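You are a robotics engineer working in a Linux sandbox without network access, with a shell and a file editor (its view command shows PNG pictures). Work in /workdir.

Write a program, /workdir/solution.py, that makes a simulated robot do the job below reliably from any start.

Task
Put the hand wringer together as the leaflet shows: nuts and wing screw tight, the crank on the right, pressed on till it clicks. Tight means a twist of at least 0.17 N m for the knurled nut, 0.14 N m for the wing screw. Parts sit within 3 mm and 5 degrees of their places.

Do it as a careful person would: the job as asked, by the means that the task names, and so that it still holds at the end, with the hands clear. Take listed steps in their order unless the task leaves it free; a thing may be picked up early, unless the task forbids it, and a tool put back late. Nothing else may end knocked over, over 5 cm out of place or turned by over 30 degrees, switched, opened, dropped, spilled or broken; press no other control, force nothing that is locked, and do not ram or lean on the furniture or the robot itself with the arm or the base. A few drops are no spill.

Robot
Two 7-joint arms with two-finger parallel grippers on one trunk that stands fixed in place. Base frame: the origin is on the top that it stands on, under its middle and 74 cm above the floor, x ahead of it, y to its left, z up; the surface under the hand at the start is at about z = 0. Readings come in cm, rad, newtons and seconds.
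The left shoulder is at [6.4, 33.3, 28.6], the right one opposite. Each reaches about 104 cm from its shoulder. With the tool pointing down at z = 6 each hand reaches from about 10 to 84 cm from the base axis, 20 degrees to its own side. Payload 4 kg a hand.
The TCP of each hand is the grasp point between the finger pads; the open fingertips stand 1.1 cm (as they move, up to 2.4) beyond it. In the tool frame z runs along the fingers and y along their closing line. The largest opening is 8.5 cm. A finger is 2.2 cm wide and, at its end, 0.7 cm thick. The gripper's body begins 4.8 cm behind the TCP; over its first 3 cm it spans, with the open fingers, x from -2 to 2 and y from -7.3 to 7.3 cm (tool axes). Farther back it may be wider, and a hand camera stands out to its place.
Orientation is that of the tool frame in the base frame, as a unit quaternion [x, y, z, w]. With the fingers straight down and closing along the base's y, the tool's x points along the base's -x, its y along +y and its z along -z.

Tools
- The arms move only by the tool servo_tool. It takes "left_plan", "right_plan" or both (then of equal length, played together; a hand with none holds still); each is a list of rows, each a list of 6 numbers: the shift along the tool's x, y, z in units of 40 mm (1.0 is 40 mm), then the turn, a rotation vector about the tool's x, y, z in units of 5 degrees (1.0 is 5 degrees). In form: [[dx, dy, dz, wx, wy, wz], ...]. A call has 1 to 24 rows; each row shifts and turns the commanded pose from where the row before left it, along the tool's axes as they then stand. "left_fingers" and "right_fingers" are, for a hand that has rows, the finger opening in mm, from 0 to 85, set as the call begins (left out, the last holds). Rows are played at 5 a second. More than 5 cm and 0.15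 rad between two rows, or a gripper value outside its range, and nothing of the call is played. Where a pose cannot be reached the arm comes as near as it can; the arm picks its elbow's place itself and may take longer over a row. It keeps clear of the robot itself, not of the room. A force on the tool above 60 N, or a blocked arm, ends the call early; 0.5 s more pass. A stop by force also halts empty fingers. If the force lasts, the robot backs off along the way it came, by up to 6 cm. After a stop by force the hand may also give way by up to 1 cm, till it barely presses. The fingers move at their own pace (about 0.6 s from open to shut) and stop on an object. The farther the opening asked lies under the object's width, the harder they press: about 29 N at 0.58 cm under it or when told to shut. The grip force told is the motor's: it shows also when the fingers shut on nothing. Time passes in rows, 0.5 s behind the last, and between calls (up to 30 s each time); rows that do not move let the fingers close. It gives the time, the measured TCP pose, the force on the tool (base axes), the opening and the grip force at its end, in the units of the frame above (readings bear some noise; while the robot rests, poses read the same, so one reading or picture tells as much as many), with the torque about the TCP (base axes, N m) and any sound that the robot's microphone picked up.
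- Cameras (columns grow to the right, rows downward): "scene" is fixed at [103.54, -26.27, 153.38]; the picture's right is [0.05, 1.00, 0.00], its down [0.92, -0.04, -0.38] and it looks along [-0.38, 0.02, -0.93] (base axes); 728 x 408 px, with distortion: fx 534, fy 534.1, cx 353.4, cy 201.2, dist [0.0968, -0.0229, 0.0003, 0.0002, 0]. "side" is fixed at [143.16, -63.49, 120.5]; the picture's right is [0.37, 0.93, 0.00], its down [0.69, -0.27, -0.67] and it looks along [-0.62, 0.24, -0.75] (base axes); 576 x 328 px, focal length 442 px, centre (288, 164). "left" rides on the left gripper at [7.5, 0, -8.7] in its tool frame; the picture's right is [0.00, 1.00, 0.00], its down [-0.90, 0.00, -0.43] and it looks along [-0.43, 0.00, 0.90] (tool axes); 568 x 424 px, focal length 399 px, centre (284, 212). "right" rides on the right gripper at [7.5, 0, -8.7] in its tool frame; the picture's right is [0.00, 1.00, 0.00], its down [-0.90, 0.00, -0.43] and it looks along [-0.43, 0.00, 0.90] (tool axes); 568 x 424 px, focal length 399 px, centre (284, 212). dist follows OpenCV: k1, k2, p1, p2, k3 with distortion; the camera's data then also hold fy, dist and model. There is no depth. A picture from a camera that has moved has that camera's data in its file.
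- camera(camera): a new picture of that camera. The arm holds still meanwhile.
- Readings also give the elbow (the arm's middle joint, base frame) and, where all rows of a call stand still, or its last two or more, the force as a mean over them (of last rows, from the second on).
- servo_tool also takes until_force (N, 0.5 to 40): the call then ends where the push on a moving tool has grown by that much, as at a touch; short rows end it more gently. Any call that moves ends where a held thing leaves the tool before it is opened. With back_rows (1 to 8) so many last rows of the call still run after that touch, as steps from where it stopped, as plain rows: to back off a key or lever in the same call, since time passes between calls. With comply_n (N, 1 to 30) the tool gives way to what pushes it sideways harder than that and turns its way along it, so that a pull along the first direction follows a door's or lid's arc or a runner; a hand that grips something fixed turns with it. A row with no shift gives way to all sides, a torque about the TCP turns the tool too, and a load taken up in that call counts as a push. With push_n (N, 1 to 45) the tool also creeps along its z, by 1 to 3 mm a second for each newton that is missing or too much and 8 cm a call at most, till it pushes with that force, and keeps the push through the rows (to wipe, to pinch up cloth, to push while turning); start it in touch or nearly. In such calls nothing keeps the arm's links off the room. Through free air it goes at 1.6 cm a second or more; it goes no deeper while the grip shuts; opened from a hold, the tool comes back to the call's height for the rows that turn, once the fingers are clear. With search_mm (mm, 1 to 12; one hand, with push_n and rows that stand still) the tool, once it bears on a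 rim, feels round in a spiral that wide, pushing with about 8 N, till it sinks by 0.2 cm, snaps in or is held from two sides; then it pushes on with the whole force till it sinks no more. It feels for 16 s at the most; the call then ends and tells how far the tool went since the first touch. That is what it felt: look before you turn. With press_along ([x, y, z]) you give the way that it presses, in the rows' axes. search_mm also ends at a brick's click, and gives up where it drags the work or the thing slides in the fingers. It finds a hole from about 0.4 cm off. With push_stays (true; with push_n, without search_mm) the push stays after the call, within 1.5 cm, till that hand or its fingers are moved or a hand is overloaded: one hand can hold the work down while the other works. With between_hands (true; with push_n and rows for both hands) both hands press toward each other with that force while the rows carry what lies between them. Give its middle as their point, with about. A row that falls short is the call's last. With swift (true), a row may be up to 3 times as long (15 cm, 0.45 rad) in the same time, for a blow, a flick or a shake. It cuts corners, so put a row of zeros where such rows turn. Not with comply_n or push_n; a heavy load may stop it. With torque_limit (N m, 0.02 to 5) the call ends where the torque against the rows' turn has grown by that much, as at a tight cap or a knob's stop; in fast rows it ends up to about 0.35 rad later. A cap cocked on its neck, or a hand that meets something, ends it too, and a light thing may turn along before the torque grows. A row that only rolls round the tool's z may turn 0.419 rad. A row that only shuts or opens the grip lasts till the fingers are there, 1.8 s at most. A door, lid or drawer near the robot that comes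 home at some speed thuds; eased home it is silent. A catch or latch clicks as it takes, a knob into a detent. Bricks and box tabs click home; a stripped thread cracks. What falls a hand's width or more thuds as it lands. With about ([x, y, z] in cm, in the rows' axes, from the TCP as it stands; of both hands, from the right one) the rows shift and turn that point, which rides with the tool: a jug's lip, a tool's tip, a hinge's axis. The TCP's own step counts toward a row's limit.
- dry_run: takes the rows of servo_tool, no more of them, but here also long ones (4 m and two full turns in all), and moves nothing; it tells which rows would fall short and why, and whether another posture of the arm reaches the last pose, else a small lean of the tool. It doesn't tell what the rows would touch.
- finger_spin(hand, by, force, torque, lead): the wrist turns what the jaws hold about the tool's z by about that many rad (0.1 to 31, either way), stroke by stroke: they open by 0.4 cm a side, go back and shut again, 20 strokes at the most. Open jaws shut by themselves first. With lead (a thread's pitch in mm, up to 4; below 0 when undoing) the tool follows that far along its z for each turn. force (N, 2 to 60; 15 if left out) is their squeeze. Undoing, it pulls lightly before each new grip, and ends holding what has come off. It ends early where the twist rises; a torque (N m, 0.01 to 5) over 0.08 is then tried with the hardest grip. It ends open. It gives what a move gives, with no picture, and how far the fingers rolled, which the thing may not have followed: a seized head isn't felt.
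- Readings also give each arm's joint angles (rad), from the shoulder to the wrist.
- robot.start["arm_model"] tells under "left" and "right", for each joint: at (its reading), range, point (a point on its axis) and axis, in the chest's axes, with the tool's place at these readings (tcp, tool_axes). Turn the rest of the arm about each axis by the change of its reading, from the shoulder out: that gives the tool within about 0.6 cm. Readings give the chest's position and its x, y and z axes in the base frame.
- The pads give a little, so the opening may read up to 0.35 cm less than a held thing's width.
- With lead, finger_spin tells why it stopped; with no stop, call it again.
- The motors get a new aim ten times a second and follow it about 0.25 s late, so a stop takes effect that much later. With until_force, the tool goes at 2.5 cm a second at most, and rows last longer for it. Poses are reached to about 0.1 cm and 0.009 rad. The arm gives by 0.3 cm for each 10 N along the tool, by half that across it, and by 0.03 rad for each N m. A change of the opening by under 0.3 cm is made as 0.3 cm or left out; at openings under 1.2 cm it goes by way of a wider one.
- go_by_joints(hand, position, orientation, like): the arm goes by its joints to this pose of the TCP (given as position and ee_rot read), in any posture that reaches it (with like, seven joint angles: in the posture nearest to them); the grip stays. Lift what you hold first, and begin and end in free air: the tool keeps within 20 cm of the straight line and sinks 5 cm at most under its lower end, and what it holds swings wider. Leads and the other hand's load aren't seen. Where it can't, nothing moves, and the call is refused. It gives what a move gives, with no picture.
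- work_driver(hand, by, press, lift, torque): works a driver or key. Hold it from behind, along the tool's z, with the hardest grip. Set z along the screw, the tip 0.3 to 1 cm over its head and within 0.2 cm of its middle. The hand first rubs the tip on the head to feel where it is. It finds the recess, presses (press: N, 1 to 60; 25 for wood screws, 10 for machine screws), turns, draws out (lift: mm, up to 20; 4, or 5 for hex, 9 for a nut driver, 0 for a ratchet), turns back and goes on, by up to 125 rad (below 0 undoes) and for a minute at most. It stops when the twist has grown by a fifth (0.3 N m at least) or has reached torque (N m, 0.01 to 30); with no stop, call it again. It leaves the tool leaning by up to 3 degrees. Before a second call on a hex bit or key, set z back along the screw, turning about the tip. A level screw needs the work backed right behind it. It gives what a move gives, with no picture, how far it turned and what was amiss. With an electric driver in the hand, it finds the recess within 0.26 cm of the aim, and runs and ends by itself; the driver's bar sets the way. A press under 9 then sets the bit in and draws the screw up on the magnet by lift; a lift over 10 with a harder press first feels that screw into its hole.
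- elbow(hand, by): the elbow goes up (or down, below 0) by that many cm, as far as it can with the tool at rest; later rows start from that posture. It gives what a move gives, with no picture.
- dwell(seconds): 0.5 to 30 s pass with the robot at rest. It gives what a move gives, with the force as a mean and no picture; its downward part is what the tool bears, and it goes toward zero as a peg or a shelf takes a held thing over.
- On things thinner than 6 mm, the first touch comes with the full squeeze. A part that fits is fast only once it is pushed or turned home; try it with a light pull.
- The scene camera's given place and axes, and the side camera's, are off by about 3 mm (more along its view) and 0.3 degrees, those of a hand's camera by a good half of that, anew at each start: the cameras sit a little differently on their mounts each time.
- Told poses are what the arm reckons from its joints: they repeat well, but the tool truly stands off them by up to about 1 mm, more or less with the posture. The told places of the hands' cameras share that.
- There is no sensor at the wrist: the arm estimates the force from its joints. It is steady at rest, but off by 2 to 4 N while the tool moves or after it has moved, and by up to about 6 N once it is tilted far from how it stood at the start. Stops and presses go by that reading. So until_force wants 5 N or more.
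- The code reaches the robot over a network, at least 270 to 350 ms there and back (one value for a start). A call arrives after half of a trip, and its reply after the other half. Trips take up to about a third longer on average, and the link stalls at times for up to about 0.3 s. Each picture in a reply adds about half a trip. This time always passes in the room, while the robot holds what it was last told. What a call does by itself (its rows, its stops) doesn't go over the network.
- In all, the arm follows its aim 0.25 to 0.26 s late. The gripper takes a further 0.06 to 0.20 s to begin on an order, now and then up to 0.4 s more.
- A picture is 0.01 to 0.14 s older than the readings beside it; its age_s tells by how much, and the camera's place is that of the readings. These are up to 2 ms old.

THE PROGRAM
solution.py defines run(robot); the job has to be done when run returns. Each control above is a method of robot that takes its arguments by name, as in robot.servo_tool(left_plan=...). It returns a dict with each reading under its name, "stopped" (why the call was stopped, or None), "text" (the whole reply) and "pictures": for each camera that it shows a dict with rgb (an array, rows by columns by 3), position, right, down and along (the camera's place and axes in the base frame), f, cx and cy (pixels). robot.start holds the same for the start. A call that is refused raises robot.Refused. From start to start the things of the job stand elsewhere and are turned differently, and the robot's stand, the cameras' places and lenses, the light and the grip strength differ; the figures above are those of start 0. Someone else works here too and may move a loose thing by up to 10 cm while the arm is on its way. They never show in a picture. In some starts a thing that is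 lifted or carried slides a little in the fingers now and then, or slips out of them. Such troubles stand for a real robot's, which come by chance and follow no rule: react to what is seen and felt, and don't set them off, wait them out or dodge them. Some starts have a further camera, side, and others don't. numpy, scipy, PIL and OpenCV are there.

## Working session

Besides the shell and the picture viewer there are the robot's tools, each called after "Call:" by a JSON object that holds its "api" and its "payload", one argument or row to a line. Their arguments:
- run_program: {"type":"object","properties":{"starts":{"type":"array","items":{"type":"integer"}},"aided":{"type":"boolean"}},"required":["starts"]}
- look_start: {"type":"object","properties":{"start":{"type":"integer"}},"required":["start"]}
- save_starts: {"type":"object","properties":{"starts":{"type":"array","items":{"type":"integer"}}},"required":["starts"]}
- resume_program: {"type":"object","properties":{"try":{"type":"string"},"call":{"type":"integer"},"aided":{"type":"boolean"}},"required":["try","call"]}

Start 0 reads:
clock: 0.0
left_position: [37.04, -6.7, 41.11]
left_ee_rot: [-0.001, 1.0, 0.0, 0.0]
left_ft_force: [0.0, 0.0, 0.0]
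left_moment: [0.0, 0.0, 0.0]
left_width: 8.53
left_finger_force: 0.0
left_joint angles: [0.946, 0.483, 0.086, 0.888, -0.04, 1.772, 2.262]
left_elbow: [17.9, 17.41, 65.81]
right_position: [42.41, -46.24, 38.07]
right_ee_rot: [0.0, 1.0, -0.001, 0.0]
right_ft_force: [0.0, 0.0, 0.0]
right_moment: [0.0, 0.0, 0.0]
right_width: 8.53
right_finger_force: 0.0
right_joint angles: [0.518, 0.272, 1.175, 1.456, -0.25, 1.576, -2.501]
right_elbow: [16.79, -27.91, 68.9]
chest position: [0.01, 0.01, 28.58]
chest axes: [[1.0, 0.0002, 0.0], [-0.0002, 1.0, 0.0], [0.0, 0.0, 1.0]]
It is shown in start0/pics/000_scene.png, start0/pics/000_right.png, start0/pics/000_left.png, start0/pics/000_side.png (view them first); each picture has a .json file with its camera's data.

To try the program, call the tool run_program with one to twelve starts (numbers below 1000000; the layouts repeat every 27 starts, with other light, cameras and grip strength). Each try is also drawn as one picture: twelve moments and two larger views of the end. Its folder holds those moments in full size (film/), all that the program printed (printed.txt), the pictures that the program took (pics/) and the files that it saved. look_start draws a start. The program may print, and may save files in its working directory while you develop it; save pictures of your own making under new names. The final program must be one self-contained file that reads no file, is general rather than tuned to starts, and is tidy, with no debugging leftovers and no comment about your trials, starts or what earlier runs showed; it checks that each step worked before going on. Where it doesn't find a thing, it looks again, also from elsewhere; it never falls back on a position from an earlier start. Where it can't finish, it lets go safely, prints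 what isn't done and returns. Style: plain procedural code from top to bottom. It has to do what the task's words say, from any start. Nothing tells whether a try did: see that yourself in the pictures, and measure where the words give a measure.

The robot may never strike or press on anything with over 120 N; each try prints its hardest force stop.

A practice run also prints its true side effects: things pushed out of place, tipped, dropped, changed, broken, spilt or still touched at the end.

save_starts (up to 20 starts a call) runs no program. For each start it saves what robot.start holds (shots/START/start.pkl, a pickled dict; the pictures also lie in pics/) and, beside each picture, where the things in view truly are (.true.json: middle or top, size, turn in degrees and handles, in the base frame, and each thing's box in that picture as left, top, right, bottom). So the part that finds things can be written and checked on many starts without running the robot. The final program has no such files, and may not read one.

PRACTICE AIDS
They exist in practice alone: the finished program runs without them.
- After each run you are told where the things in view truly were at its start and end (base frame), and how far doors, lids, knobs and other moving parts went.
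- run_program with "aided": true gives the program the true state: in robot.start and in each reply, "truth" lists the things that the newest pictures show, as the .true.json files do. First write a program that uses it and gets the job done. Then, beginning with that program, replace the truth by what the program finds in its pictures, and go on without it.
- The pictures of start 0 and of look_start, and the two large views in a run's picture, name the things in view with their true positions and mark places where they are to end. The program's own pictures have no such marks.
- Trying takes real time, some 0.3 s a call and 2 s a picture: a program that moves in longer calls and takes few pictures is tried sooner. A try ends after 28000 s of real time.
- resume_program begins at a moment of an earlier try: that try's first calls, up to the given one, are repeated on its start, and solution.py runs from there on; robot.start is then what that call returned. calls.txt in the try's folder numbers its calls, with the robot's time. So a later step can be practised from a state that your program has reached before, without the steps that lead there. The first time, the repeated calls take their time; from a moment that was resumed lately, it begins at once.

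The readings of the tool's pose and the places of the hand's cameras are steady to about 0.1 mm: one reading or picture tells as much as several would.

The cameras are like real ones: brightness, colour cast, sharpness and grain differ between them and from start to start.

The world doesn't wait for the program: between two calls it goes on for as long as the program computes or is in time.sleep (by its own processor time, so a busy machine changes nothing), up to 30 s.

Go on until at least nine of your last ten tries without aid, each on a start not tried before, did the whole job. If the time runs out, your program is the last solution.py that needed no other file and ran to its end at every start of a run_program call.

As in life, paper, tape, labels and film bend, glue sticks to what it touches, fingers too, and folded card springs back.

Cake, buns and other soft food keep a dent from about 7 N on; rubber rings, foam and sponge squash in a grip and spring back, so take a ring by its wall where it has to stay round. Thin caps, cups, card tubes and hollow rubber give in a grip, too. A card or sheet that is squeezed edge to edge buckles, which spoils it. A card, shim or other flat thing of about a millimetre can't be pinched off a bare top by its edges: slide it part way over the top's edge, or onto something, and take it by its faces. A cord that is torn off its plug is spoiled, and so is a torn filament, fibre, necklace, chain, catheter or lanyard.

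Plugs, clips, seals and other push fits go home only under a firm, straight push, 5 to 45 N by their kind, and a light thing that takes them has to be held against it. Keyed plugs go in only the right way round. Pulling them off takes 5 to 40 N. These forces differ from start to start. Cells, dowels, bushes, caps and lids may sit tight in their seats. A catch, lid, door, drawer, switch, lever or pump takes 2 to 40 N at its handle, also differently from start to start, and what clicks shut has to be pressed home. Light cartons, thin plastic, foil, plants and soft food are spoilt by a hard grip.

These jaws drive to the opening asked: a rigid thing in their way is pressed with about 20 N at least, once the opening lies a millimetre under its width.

```bash
cd /workdir; ls -laR . | head -100; nproc; free -g; python3 -V
```

```text
.:
total 16
drwxr-xr-x  4 agent agent 4096 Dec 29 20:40 .
drwxr-xr-x 22 root  root  4096 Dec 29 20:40 ..
drwxr-xr-x  2 agent agent 4096 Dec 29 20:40 pics
drwxr-xr-x  3 agent agent 4096 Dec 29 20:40 start0

./pics:
total 8
drwxr-xr-x 2 agent agent 4096 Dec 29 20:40 .
drwxr-xr-x 4 agent agent 4096 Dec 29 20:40 ..

./start0:
total 12
drwxr-xr-x 3 agent agent 4096 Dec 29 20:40 .
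drwxr-xr-x 4 agent agent 4096 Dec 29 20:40 ..
drwxr-xr-x 2 agent agent 4096 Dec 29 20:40 pics

./start0/pics:
total 1408
drwxr-xr-x 2 agent agent   4096 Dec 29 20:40 .
drwxr-xr-x 3 agent agent   4096 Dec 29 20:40 ..
-rw-r--r-- 1 agent agent    194 Jan  1  1970 000_left.json
-rw-r--r-- 1 agent agent 362365 Jan  1  1970 000_left.png
-rw-r--r-- 1 agent agent    194 Jan  1  1970 000_right.json
-rw-r--r-- 1 agent agent 343991 Jan  1  1970 000_right.png
-rw-r--r-- 1 agent agent    275 Jan  1  1970 000_scene.json
-rw-r--r-- 1 agent agent 423642 Jan  1  1970 000_scene.png
-rw-r--r-- 1 agent agent    196 Jan  1  1970 000_side.json
-rw-r--r-- 1 agent agent 282036 Jan  1  1970 000_side.png
2
               total        used        free      shared  buff/cache   available
Mem:               3           0           3           0           0           3
Swap:              0           0           0
Python 3.13.15
```

View /workdir/start0/pics/000_scene.png

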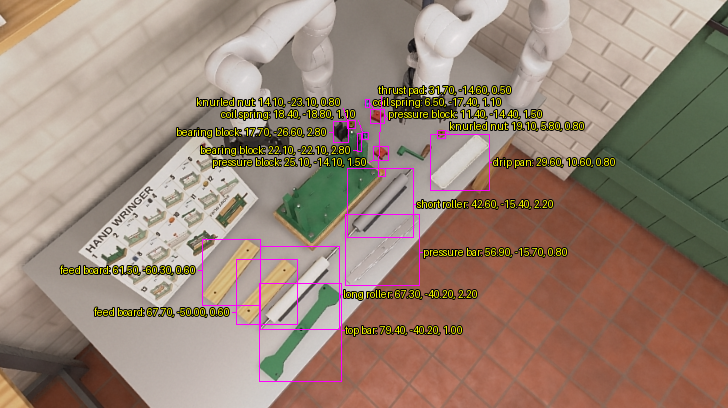

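View /workdir/start0/pics/000_right.png

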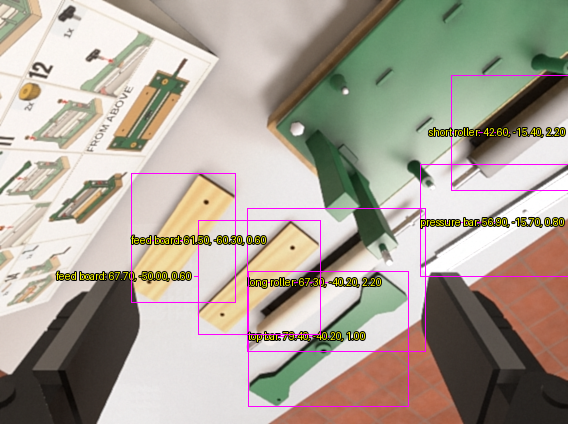

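View /workdir/start0/pics/000_left.png

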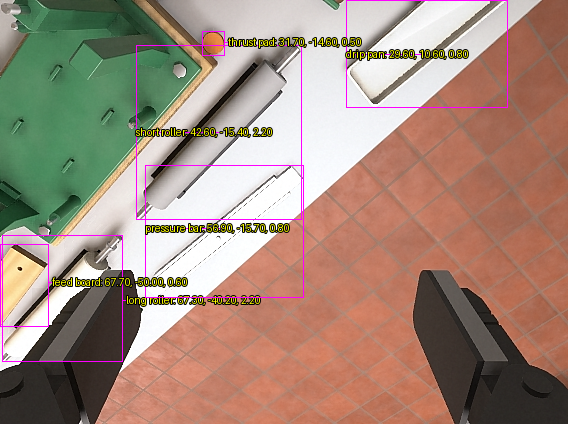

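View /workdir/start0/pics/000_side.png

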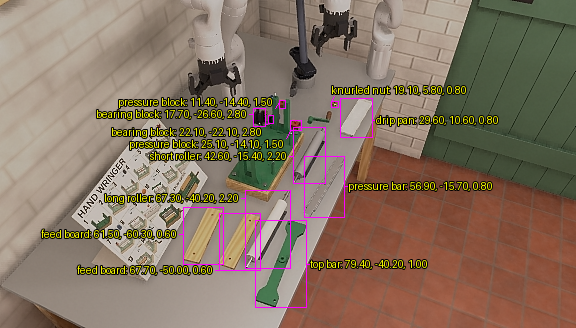

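Call:
{"api": "save_starts", "payload": {
  "starts": [0,1,2,3,4,5,6,7,8,9,10,11,12,13]
}}

```text
shots/0: start.pkl, pics/000_scene.true.json, pics/000_right.true.json, pics/000_left.true.json, pics/000_side.true.json
shots/1: start.pkl, pics/000_scene.true.json, pics/000_right.true.json, pics/000_left.true.json, pics/000_side.true.json
shots/2: start.pkl, pics/000_scene.true.json, pics/000_right.true.json, pics/000_left.true.json, pics/000_side.true.json
shots/3: start.pkl, pics/000_scene.true.json, pics/000_right.true.json, pics/000_left.true.json, pics/000_side.true.json
shots/4: start.pkl, pics/000_scene.true.json, pics/000_right.true.json, pics/000_left.true.json, pics/000_side.true.json
shots/5: start.pkl, pics/000_scene.true.json, pics/000_right.true.json, pics/000_left.true.json, pics/000_side.true.json
shots/6: start.pkl, pics/000_scene.true.json, pics/000_right.true.json, pics/000_left.true.json, pics/000_side.true.json
shots/7: start.pkl, pics/000_scene.true.json, pics/000_right.true.json, pics/000_left.true.json, pics/000_side.true.json
shots/8: start.pkl, pics/000_scene.true.json, pics/000_right.true.json, pics/000_left.true.json, pics/000_side.true.json
shots/9: start.pkl, pics/000_scene.true.json, pics/000_right.true.json, pics/000_left.true.json, pics/000_side.true.json
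shots/10: start.pkl, pics/000_scene.true.json, pics/000_right.true.json, pics/000_left.true.json, pics/000_side.true.json
shots/11: start.pkl, pics/000_scene.true.json, pics/000_right.true.json, pics/000_left.true.json, pics/000_side.true.json
shots/12: start.pkl, pics/000_scene.true.json, pics/000_right.true.json, pics/000_left.true.json, pics/000_side.true.json
shots/13: start.pkl, pics/000_scene.true.json, pics/000_right.true.json, pics/000_left.true.json, pics/000_side.true.json
```

```bash
cd /workdir; cat start0/pics/*.json; ls -R shots | head -40; pip list 2>/dev/null
```

```text
{"position": [29.56, -6.71, 49.84], "right": [-0.0024, 1.0, -0.0013], "down": [0.9026, 0.0027, 0.4304], "along": [0.4304, -0.0001, -0.9026], "f": 398.9, "cx": 284.0, "cy": 212.0, "age_s": 0.025}{"position": [34.86, -46.22, 46.81], "right": [-0.0011, 1.0, -0.0033], "down": [0.9026, 0.0024, 0.4304], "along": [0.4304, -0.0025, -0.9026], "f": 398.9, "cx": 284.0, "cy": 212.0, "age_s": 0.04}{"position": [103.54, -26.27, 153.38], "right": [0.0471, 0.9989, 0.0], "down": [0.9245, -0.0436, -0.3786], "along": [-0.3782, 0.0178, -0.9256], "f": 534.0, "cx": 353.4, "cy": 201.2, "fy": 534.1, "dist": [0.0968, -0.0229, 0.0003, 0.0002, 0], "model": "radial", "age_s": 0.105}{"position": [143.16, -63.49, 120.5], "right": [0.3652, 0.9309, 0.0], "down": [0.6937, -0.2721, -0.6669], "along": [-0.6208, 0.2435, -0.7452], "f": 442.1, "cx": 288.0, "cy": 164.0, "age_s": 0.093}shots:
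0
1
10
11
12
13
2
3
4
5
6
7
8
9

shots/0:
pics
start.pkl

shots/0/pics:
000_left.json
000_left.png
000_left.true.json
000_right.json
000_right.png
000_right.true.json
000_scene.json
000_scene.png
000_scene.true.json
000_side.json
000_side.png
000_side.true.json

shots/1:
pics
start.pkl

shots/1/pics:
000_left.json
```

```bash
cd /workdir; cat shots/0/pics/000_scene.true.json; echo; python3 -c "
import pickle
d=pickle.load(open('shots/0/start.pkl','rb'))
for k,v in d.items():
    if k=='pictures':
        for c,p in v.items(): print(c,{a:(b if a!='rgb' else b.shape) for a,b in p.items()})
    else: print(k,repr(v))
"; python3 -c "
import cv2,scipy,numpy,PIL;print(cv2.__version__,scipy.__version__,numpy.__version__,PIL.__version__)"; python3 -c "import pkgutil;print([m.name for m in pkgutil.iter_modules() if 'site-packages' in str(m.module_finder)])"; which gcc g++ cc
```

```text
{"time_s": 0.0, "things": [{"name": "drip pan", "centre": [29.6, 10.6, 0.8], "size": [22.0, 5.8, 1.6], "yaw": 131.0, "tilt": 0, "foot_top_z": [0.0, 1.6], "box": [430, 134, 489, 190]}, {"name": "bearing block", "centre": [22.1, -22.1, 2.8], "size": [2.9, 3.6, 5.6], "yaw": 104.0, "tilt": 0, "foot_top_z": [0.0, 5.7], "box": [357, 133, 361, 151]}, {"name": "bearing block", "centre": [17.7, -26.6, 2.8], "size": [2.9, 3.6, 5.6], "yaw": 131.0, "tilt": 0, "foot_top_z": [0.0, 5.7], "box": [333, 121, 348, 142]}, {"name": "long roller", "centre": [67.3, -40.2, 2.2], "size": [3.6, 3.6, 31.6], "yaw": -135.0, "tilt": 90, "foot_top_z": [0.4, 4.0], "box": [260, 246, 339, 329]}, {"name": "short roller", "centre": [42.6, -15.4, 2.2], "size": [3.6, 3.6, 29.6], "yaw": -135.0, "tilt": 90, "foot_top_z": [0.4, 4.0], "box": [347, 168, 413, 237]}, {"name": "pressure block", "centre": [25.1, -14.1, 1.5], "size": [2.9, 3.6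, 3.0], "yaw": 134.0, "tilt": 0, "foot_top_z": [0.0, 3.0], "box": [373, 146, 388, 160]}, {"name": "pressure block", "centre": [11.4, -14.4, 1.5], "size": [2.9, 3.6, 3.0], "yaw": 150.0, "tilt": 0, "foot_top_z": [0.0, 3.0], "box": [370, 109, 384, 123]}, {"name": "coil spring", "centre": [18.4, -18.8, 1.1], "size": [1.8, 1.7, 2.2], "yaw": 100.0, "tilt": 0, "foot_top_z": [0.0, 2.2], "box": [362, 132, 368, 139]}, {"name": "coil spring", "centre": [6.5, -17.4, 1.1], "size": [1.8, 1.7, 2.2], "yaw": 159.0, "tilt": 0, "foot_top_z": [0.0, 2.2], "box": [365, 99, 369, 107]}, {"name": "pressure bar", "centre": [56.9, -15.7, 0.8], "size": [29.0, 3.4, 1.5], "yaw": 131.0, "tilt": 0, "foot_top_z": [0.0, 1.5], "box": [345, 214, 419, 285]}, {"name": "thrust pad", "centre": [31.7, -14.6, 0.5], "size": [2.4, 2.3, 1.0], "yaw": 167.0, "tilt": 0, "foot_top_z": [0.0, 1.0], "box": [378, 168, 385, 176]}, {"name": "top bar", "centre": [79.4, -40.2, 1.0], "size": [29.0, 6.2, 2.0], "yaw": 140.0, "tilt": 0, "foot_top_z": [0.0, 2.0], "box": [259, 283, 341, 381]}, {"name": "feed board", "centre": [67.7, -50.0, 0.6], "size": [20.0, 5.2, 1.1], "yaw": 138.0, "tilt": 0, "foot_top_z": [0.0, 1.1], "box": [236, 259, 297, 324]}, {"name": "feed board", "centre": [61.5, -60.3, 0.6], "size": [20.0, 5.2, 1.1], "yaw": 144.0, "tilt": 0, "foot_top_z": [0.0, 1.1], "box": [202, 239, 260, 305]}, {"name": "knurled nut", "centre": [14.1, -23.1, 0.8], "size": [2.5, 2.5, 1.6], "yaw": 156.0, "tilt": 0, "foot_top_z": [0.0, 1.6], "box": [347, 120, 355, 128]}, {"name": "knurled nut", "centre": [19.1, 5.8, 0.8], "size": [2.5, 2.5, 1.6], "yaw": 148.0, "tilt": 0, "foot_top_z": [0.0, 1.6], "box": [437, 130, 445, 138]}]}
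stopped None
text 'clock: 0.0\nleft_position: [37.04, -6.7, 41.11]\nleft_ee_rot: [-0.001, 1.0, 0.0, 0.0]\nleft_ft_force: [0.0, 0.0, 0.0]\nleft_moment: [0.0, 0.0, 0.0]\nleft_width: 8.53\nleft_finger_force: 0.0\nleft_joint angles: [0.946, 0.483, 0.086, 0.888, -0.04, 1.772, 2.262]\nleft_elbow: [17.9, 17.41, 65.81]\nright_position: [42.41, -46.24, 38.07]\nright_ee_rot: [0.0, 1.0, -0.001, 0.0]\nright_ft_force: [0.0, 0.0, 0.0]\nright_moment: [0.0, 0.0, 0.0]\nright_width: 8.53\nright_finger_force: 0.0\nright_joint angles: [0.518, 0.272, 1.175, 1.456, -0.25, 1.576, -2.501]\nright_elbow: [16.79, -27.91, 68.9]\nchest position: [0.01, 0.01, 28.58]\nchest axes: [[1.0, 0.0002, 0.0], [-0.0002, 1.0, 0.0], [0.0, 0.0, 1.0]]'
clock 0.0
left_position [37.04, -6.7, 41.11]
left_ee_rot [-0.001, 1.0, 0.0, 0.0]
left_ft_force [0.0, 0.0, 0.0]
left_moment [0.0, 0.0, 0.0]
left_width 8.53
left_finger_force 0.0
left_joint angles [0.946, 0.483, 0.086, 0.888, -0.04, 1.772, 2.262]
left_elbow [17.9, 17.41, 65.81]
right_position [42.41, -46.24, 38.07]
right_ee_rot [0.0, 1.0, -0.001, 0.0]
right_ft_force [0.0, 0.0, 0.0]
right_moment [0.0, 0.0, 0.0]
right_width 8.53
right_finger_force 0.0
right_joint angles [0.518, 0.272, 1.175, 1.456, -0.25, 1.576, -2.501]
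right_elbow [16.79, -27.91, 68.9]
chest position [0.01, 0.01, 28.58]
chest axes [[1.0, 0.0002, 0.0], [-0.0002, 1.0, 0.0], [0.0, 0.0, 1.0]]
scene {'position': array([103.54, -26.27, 153.38]), 'right': array([0.0471, 0.9989, 0.    ]), 'down': array([ 0.9245, -0.0436, -0.3786]), 'along': array([-0.3782,  0.0178, -0.9256]), 'f': 534.0, 'cx': 353.4, 'cy': 201.2, 'fy': 534.1, 'dist': array([ 0.0968, -0.0229,  0.0003,  0.0002,  0.    ]), 'model': 'radial', 'age_s': 0.105, 'rgb': (408, 728, 3)}
right {'position': array([ 34.86, -46.22,  46.81]), 'right': array([-0.0011,  1.    , -0.0033]), 'down': array([0.9026, 0.0024, 0.4304]), 'along': array([ 0.4304, -0.0025, -0.9026]), 'f': 398.9, 'cx': 284.0, 'cy': 212.0, 'age_s': 0.04, 'rgb': (424, 568, 3)}
left {'position': array([29.56, -6.71, 49.84]), 'right': array([-0.0024,  1.    , -0.0013]), 'down': array([0.9026, 0.0027, 0.4304]), 'along': array([ 4.304e-01, -1.000e-04, -9.026e-01]), 'f': 398.9, 'cx': 284.0, 'cy': 212.0, 'age_s': 0.025, 'rgb': (424, 568, 3)}
side {'position': array([143.16, -63.49, 120.5 ]), 'right': array([0.3652, 0.9309, 0.    ]), 'down': array([ 0.6937, -0.2721, -0.6669]), 'along': array([-0.6208,  0.2435, -0.7452]), 'f': 442.1, 'cx': 288.0, 'cy': 164.0, 'age_s': 0.093, 'rgb': (328, 576, 3)}
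arm_model {'left': {'at': [0.94632, 0.48293, 0.08517, 0.88837, -0.03962, 1.77186, 2.26125], 'range': [[-3.05433, 3.05433], [-2.19911, 2.19911], [-3.05433, 3.05433], [0.03491, 2.53073], [-3.05433, 3.05433], [-2.04204, 2.04204], [-3.05433, 3.05433]], 'point': [[6.0, 33.0, -12.83], [6.44, 33.31, 0.0], [12.67, 25.76, 18.63], [17.89, 17.42, 37.24], [30.43, 1.28, 41.37], [37.04, -6.72, 43.48], [37.03, -6.72, 26.74]], 'axis': [[0.0, 0.0, -1.0], [0.8113, 0.5846, 0.0], [0.2715, -0.3768, 0.8856], [0.7643, 0.6436, 0.0395], [0.6251, -0.7546, 0.1994], [0.77, 0.6381, 0.0007], [0.0003, 0.0007, -1.0]], 'slides': [False, False, False, False, False, False, False], 'tcp': [37.04, -6.71, 12.53], 'tool_axes': [[-1.0, -0.0016, -0.0003], [-0.0016, 1.0, 0.0007], [0.0003, 0.0007, -1.0]]}, 'right': {'at': [0.51836, 0.27262, 1.17478, 1.45613, -0.25011, 1.57621, -2.50053], 'range': [[-3.05433, 3.05433], [-2.19911, 2.19911], [-3.05433, 3.05433], [0.03491, 2.53073], [-3.05433, 3.05433], [-2.04204, 2.04204], [-3.05433, 3.05433]], 'point': [[6.0, -33.0, -12.83], [6.27, -33.47, 0.0], [11.5, -31.21, 20.26], [16.8, -27.91, 40.37], [33.87, -39.88, 40.35], [42.37, -46.2, 40.43], [42.39, -46.21, 23.68]], 'axis': [[0.0, 0.0, 1.0], [-0.4955, 0.8686, 0.0], [-0.2339, -0.1334, -0.9631], [0.5806, 0.7753, -0.2485], [-0.8015, 0.598, -0.007], [0.598, 0.8015, -0.001], [-0.0006, 0.0017, 1.0]], 'slides': [False, False, False, False, False, False, False], 'tcp': [42.4, -46.24, 9.48], 'tool_axes': [[-1.0, -0.0001, -0.0006], [-0.0001, 1.0, -0.0017], [0.0006, -0.0017, -1.0]]}}
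4.12.0 1.16.1 2.3.5 12.3.0
['OpenGL', 'PIL', 'absl', 'etils', 'fsspec', 'glfw', 'importlib_resources', 'mujoco', 'numpy', 'scipy', 'typing_extensions', 'zipp']which: no gcc in (/usr/local/sbin:/usr/local/bin:/usr/sbin:/usr/bin:/sbin:/bin)
which: no g++ in (/usr/local/sbin:/usr/local/bin:/usr/sbin:/usr/bin:/sbin:/bin)
which: no cc in (/usr/local/sbin:/usr/local/bin:/usr/sbin:/usr/bin:/sbin:/bin)
```

Call:
{"api": "save_starts", "payload": {
  "starts": [14,15,16,17,18,19,20,21,22,23,24,25,26]
}}

```text
shots/14: start.pkl, pics/000_scene.true.json, pics/000_right.true.json, pics/000_left.true.json, pics/000_side.true.json
shots/15: start.pkl, pics/000_scene.true.json, pics/000_right.true.json, pics/000_left.true.json, pics/000_side.true.json
shots/16: start.pkl, pics/000_scene.true.json, pics/000_right.true.json, pics/000_left.true.json, pics/000_side.true.json
shots/17: start.pkl, pics/000_scene.true.json, pics/000_right.true.json, pics/000_left.true.json, pics/000_side.true.json
shots/18: start.pkl, pics/000_scene.true.json, pics/000_right.true.json, pics/000_left.true.json, pics/000_side.true.json
shots/19: start.pkl, pics/000_scene.true.json, pics/000_right.true.json, pics/000_left.true.json, pics/000_side.true.json
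shots/20: start.pkl, pics/000_scene.true.json, pics/000_right.true.json, pics/000_left.true.json, pics/000_side.true.json
shots/21: start.pkl, pics/000_scene.true.json, pics/000_right.true.json, pics/000_left.true.json, pics/000_side.true.json
shots/22: start.pkl, pics/000_scene.true.json, pics/000_right.true.json, pics/000_left.true.json, pics/000_side.true.json
shots/23: start.pkl, pics/000_scene.true.json, pics/000_right.true.json, pics/000_left.true.json, pics/000_side.true.json
shots/24: start.pkl, pics/000_scene.true.json, pics/000_right.true.json, pics/000_left.true.json, pics/000_side.true.json
shots/25: start.pkl, pics/000_scene.true.json, pics/000_right.true.json, pics/000_left.true.json, pics/000_side.true.json
shots/26: start.pkl, pics/000_scene.true.json, pics/000_right.true.json, pics/000_left.true.json, pics/000_side.true.json
```

```bash
cd /workdir; mkdir -p dev v; cat > dev/montage.py <<'E'
import cv2,numpy as np,sys
def montage(files,cols,out,scale=1,labels=None,crop=None):
    ims=[]
    for i,f in enumerate(files):
        im=cv2.imread(f) if isinstance(f,str) else f.copy()
        if crop: im=im[crop[1]:crop[3],crop[0]:crop[2]]
        im=cv2.resize(im,None,fx=scale,fy=scale,interpolation=cv2.INTER_CUBIC if scale>1 else cv2.INTER_AREA)
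        if labels: cv2.putText(im,str(labels[i]),(5,20),0,0.6,(0,255,255),2)
        ims.append(im)
    h=max(i.shape[0] for i in ims);w=max(i.shape[1] for i in ims)
    rows=(len(ims)+cols-1)//cols
    M=np.zeros((rows*h,cols*w,3),np.uint8)
    for i,im in enumerate(ims):
        r,c=divmod(i,cols);M[r*h:r*h+im.shape[0],c*w:c*w+im.shape[1]]=im
    cv2.imwrite(out,M)
E
python3 -c "
import sys;sys.path.insert(0,'dev')
from montage import *
for k in range(3):
    ids=range(9*k,9*k+9)
    montage([f'shots/{i}/pics/000_scene.png' for i in ids],3,f'v/m{k}.png',0.9,list(ids))
"
```

```text
(no output)
```

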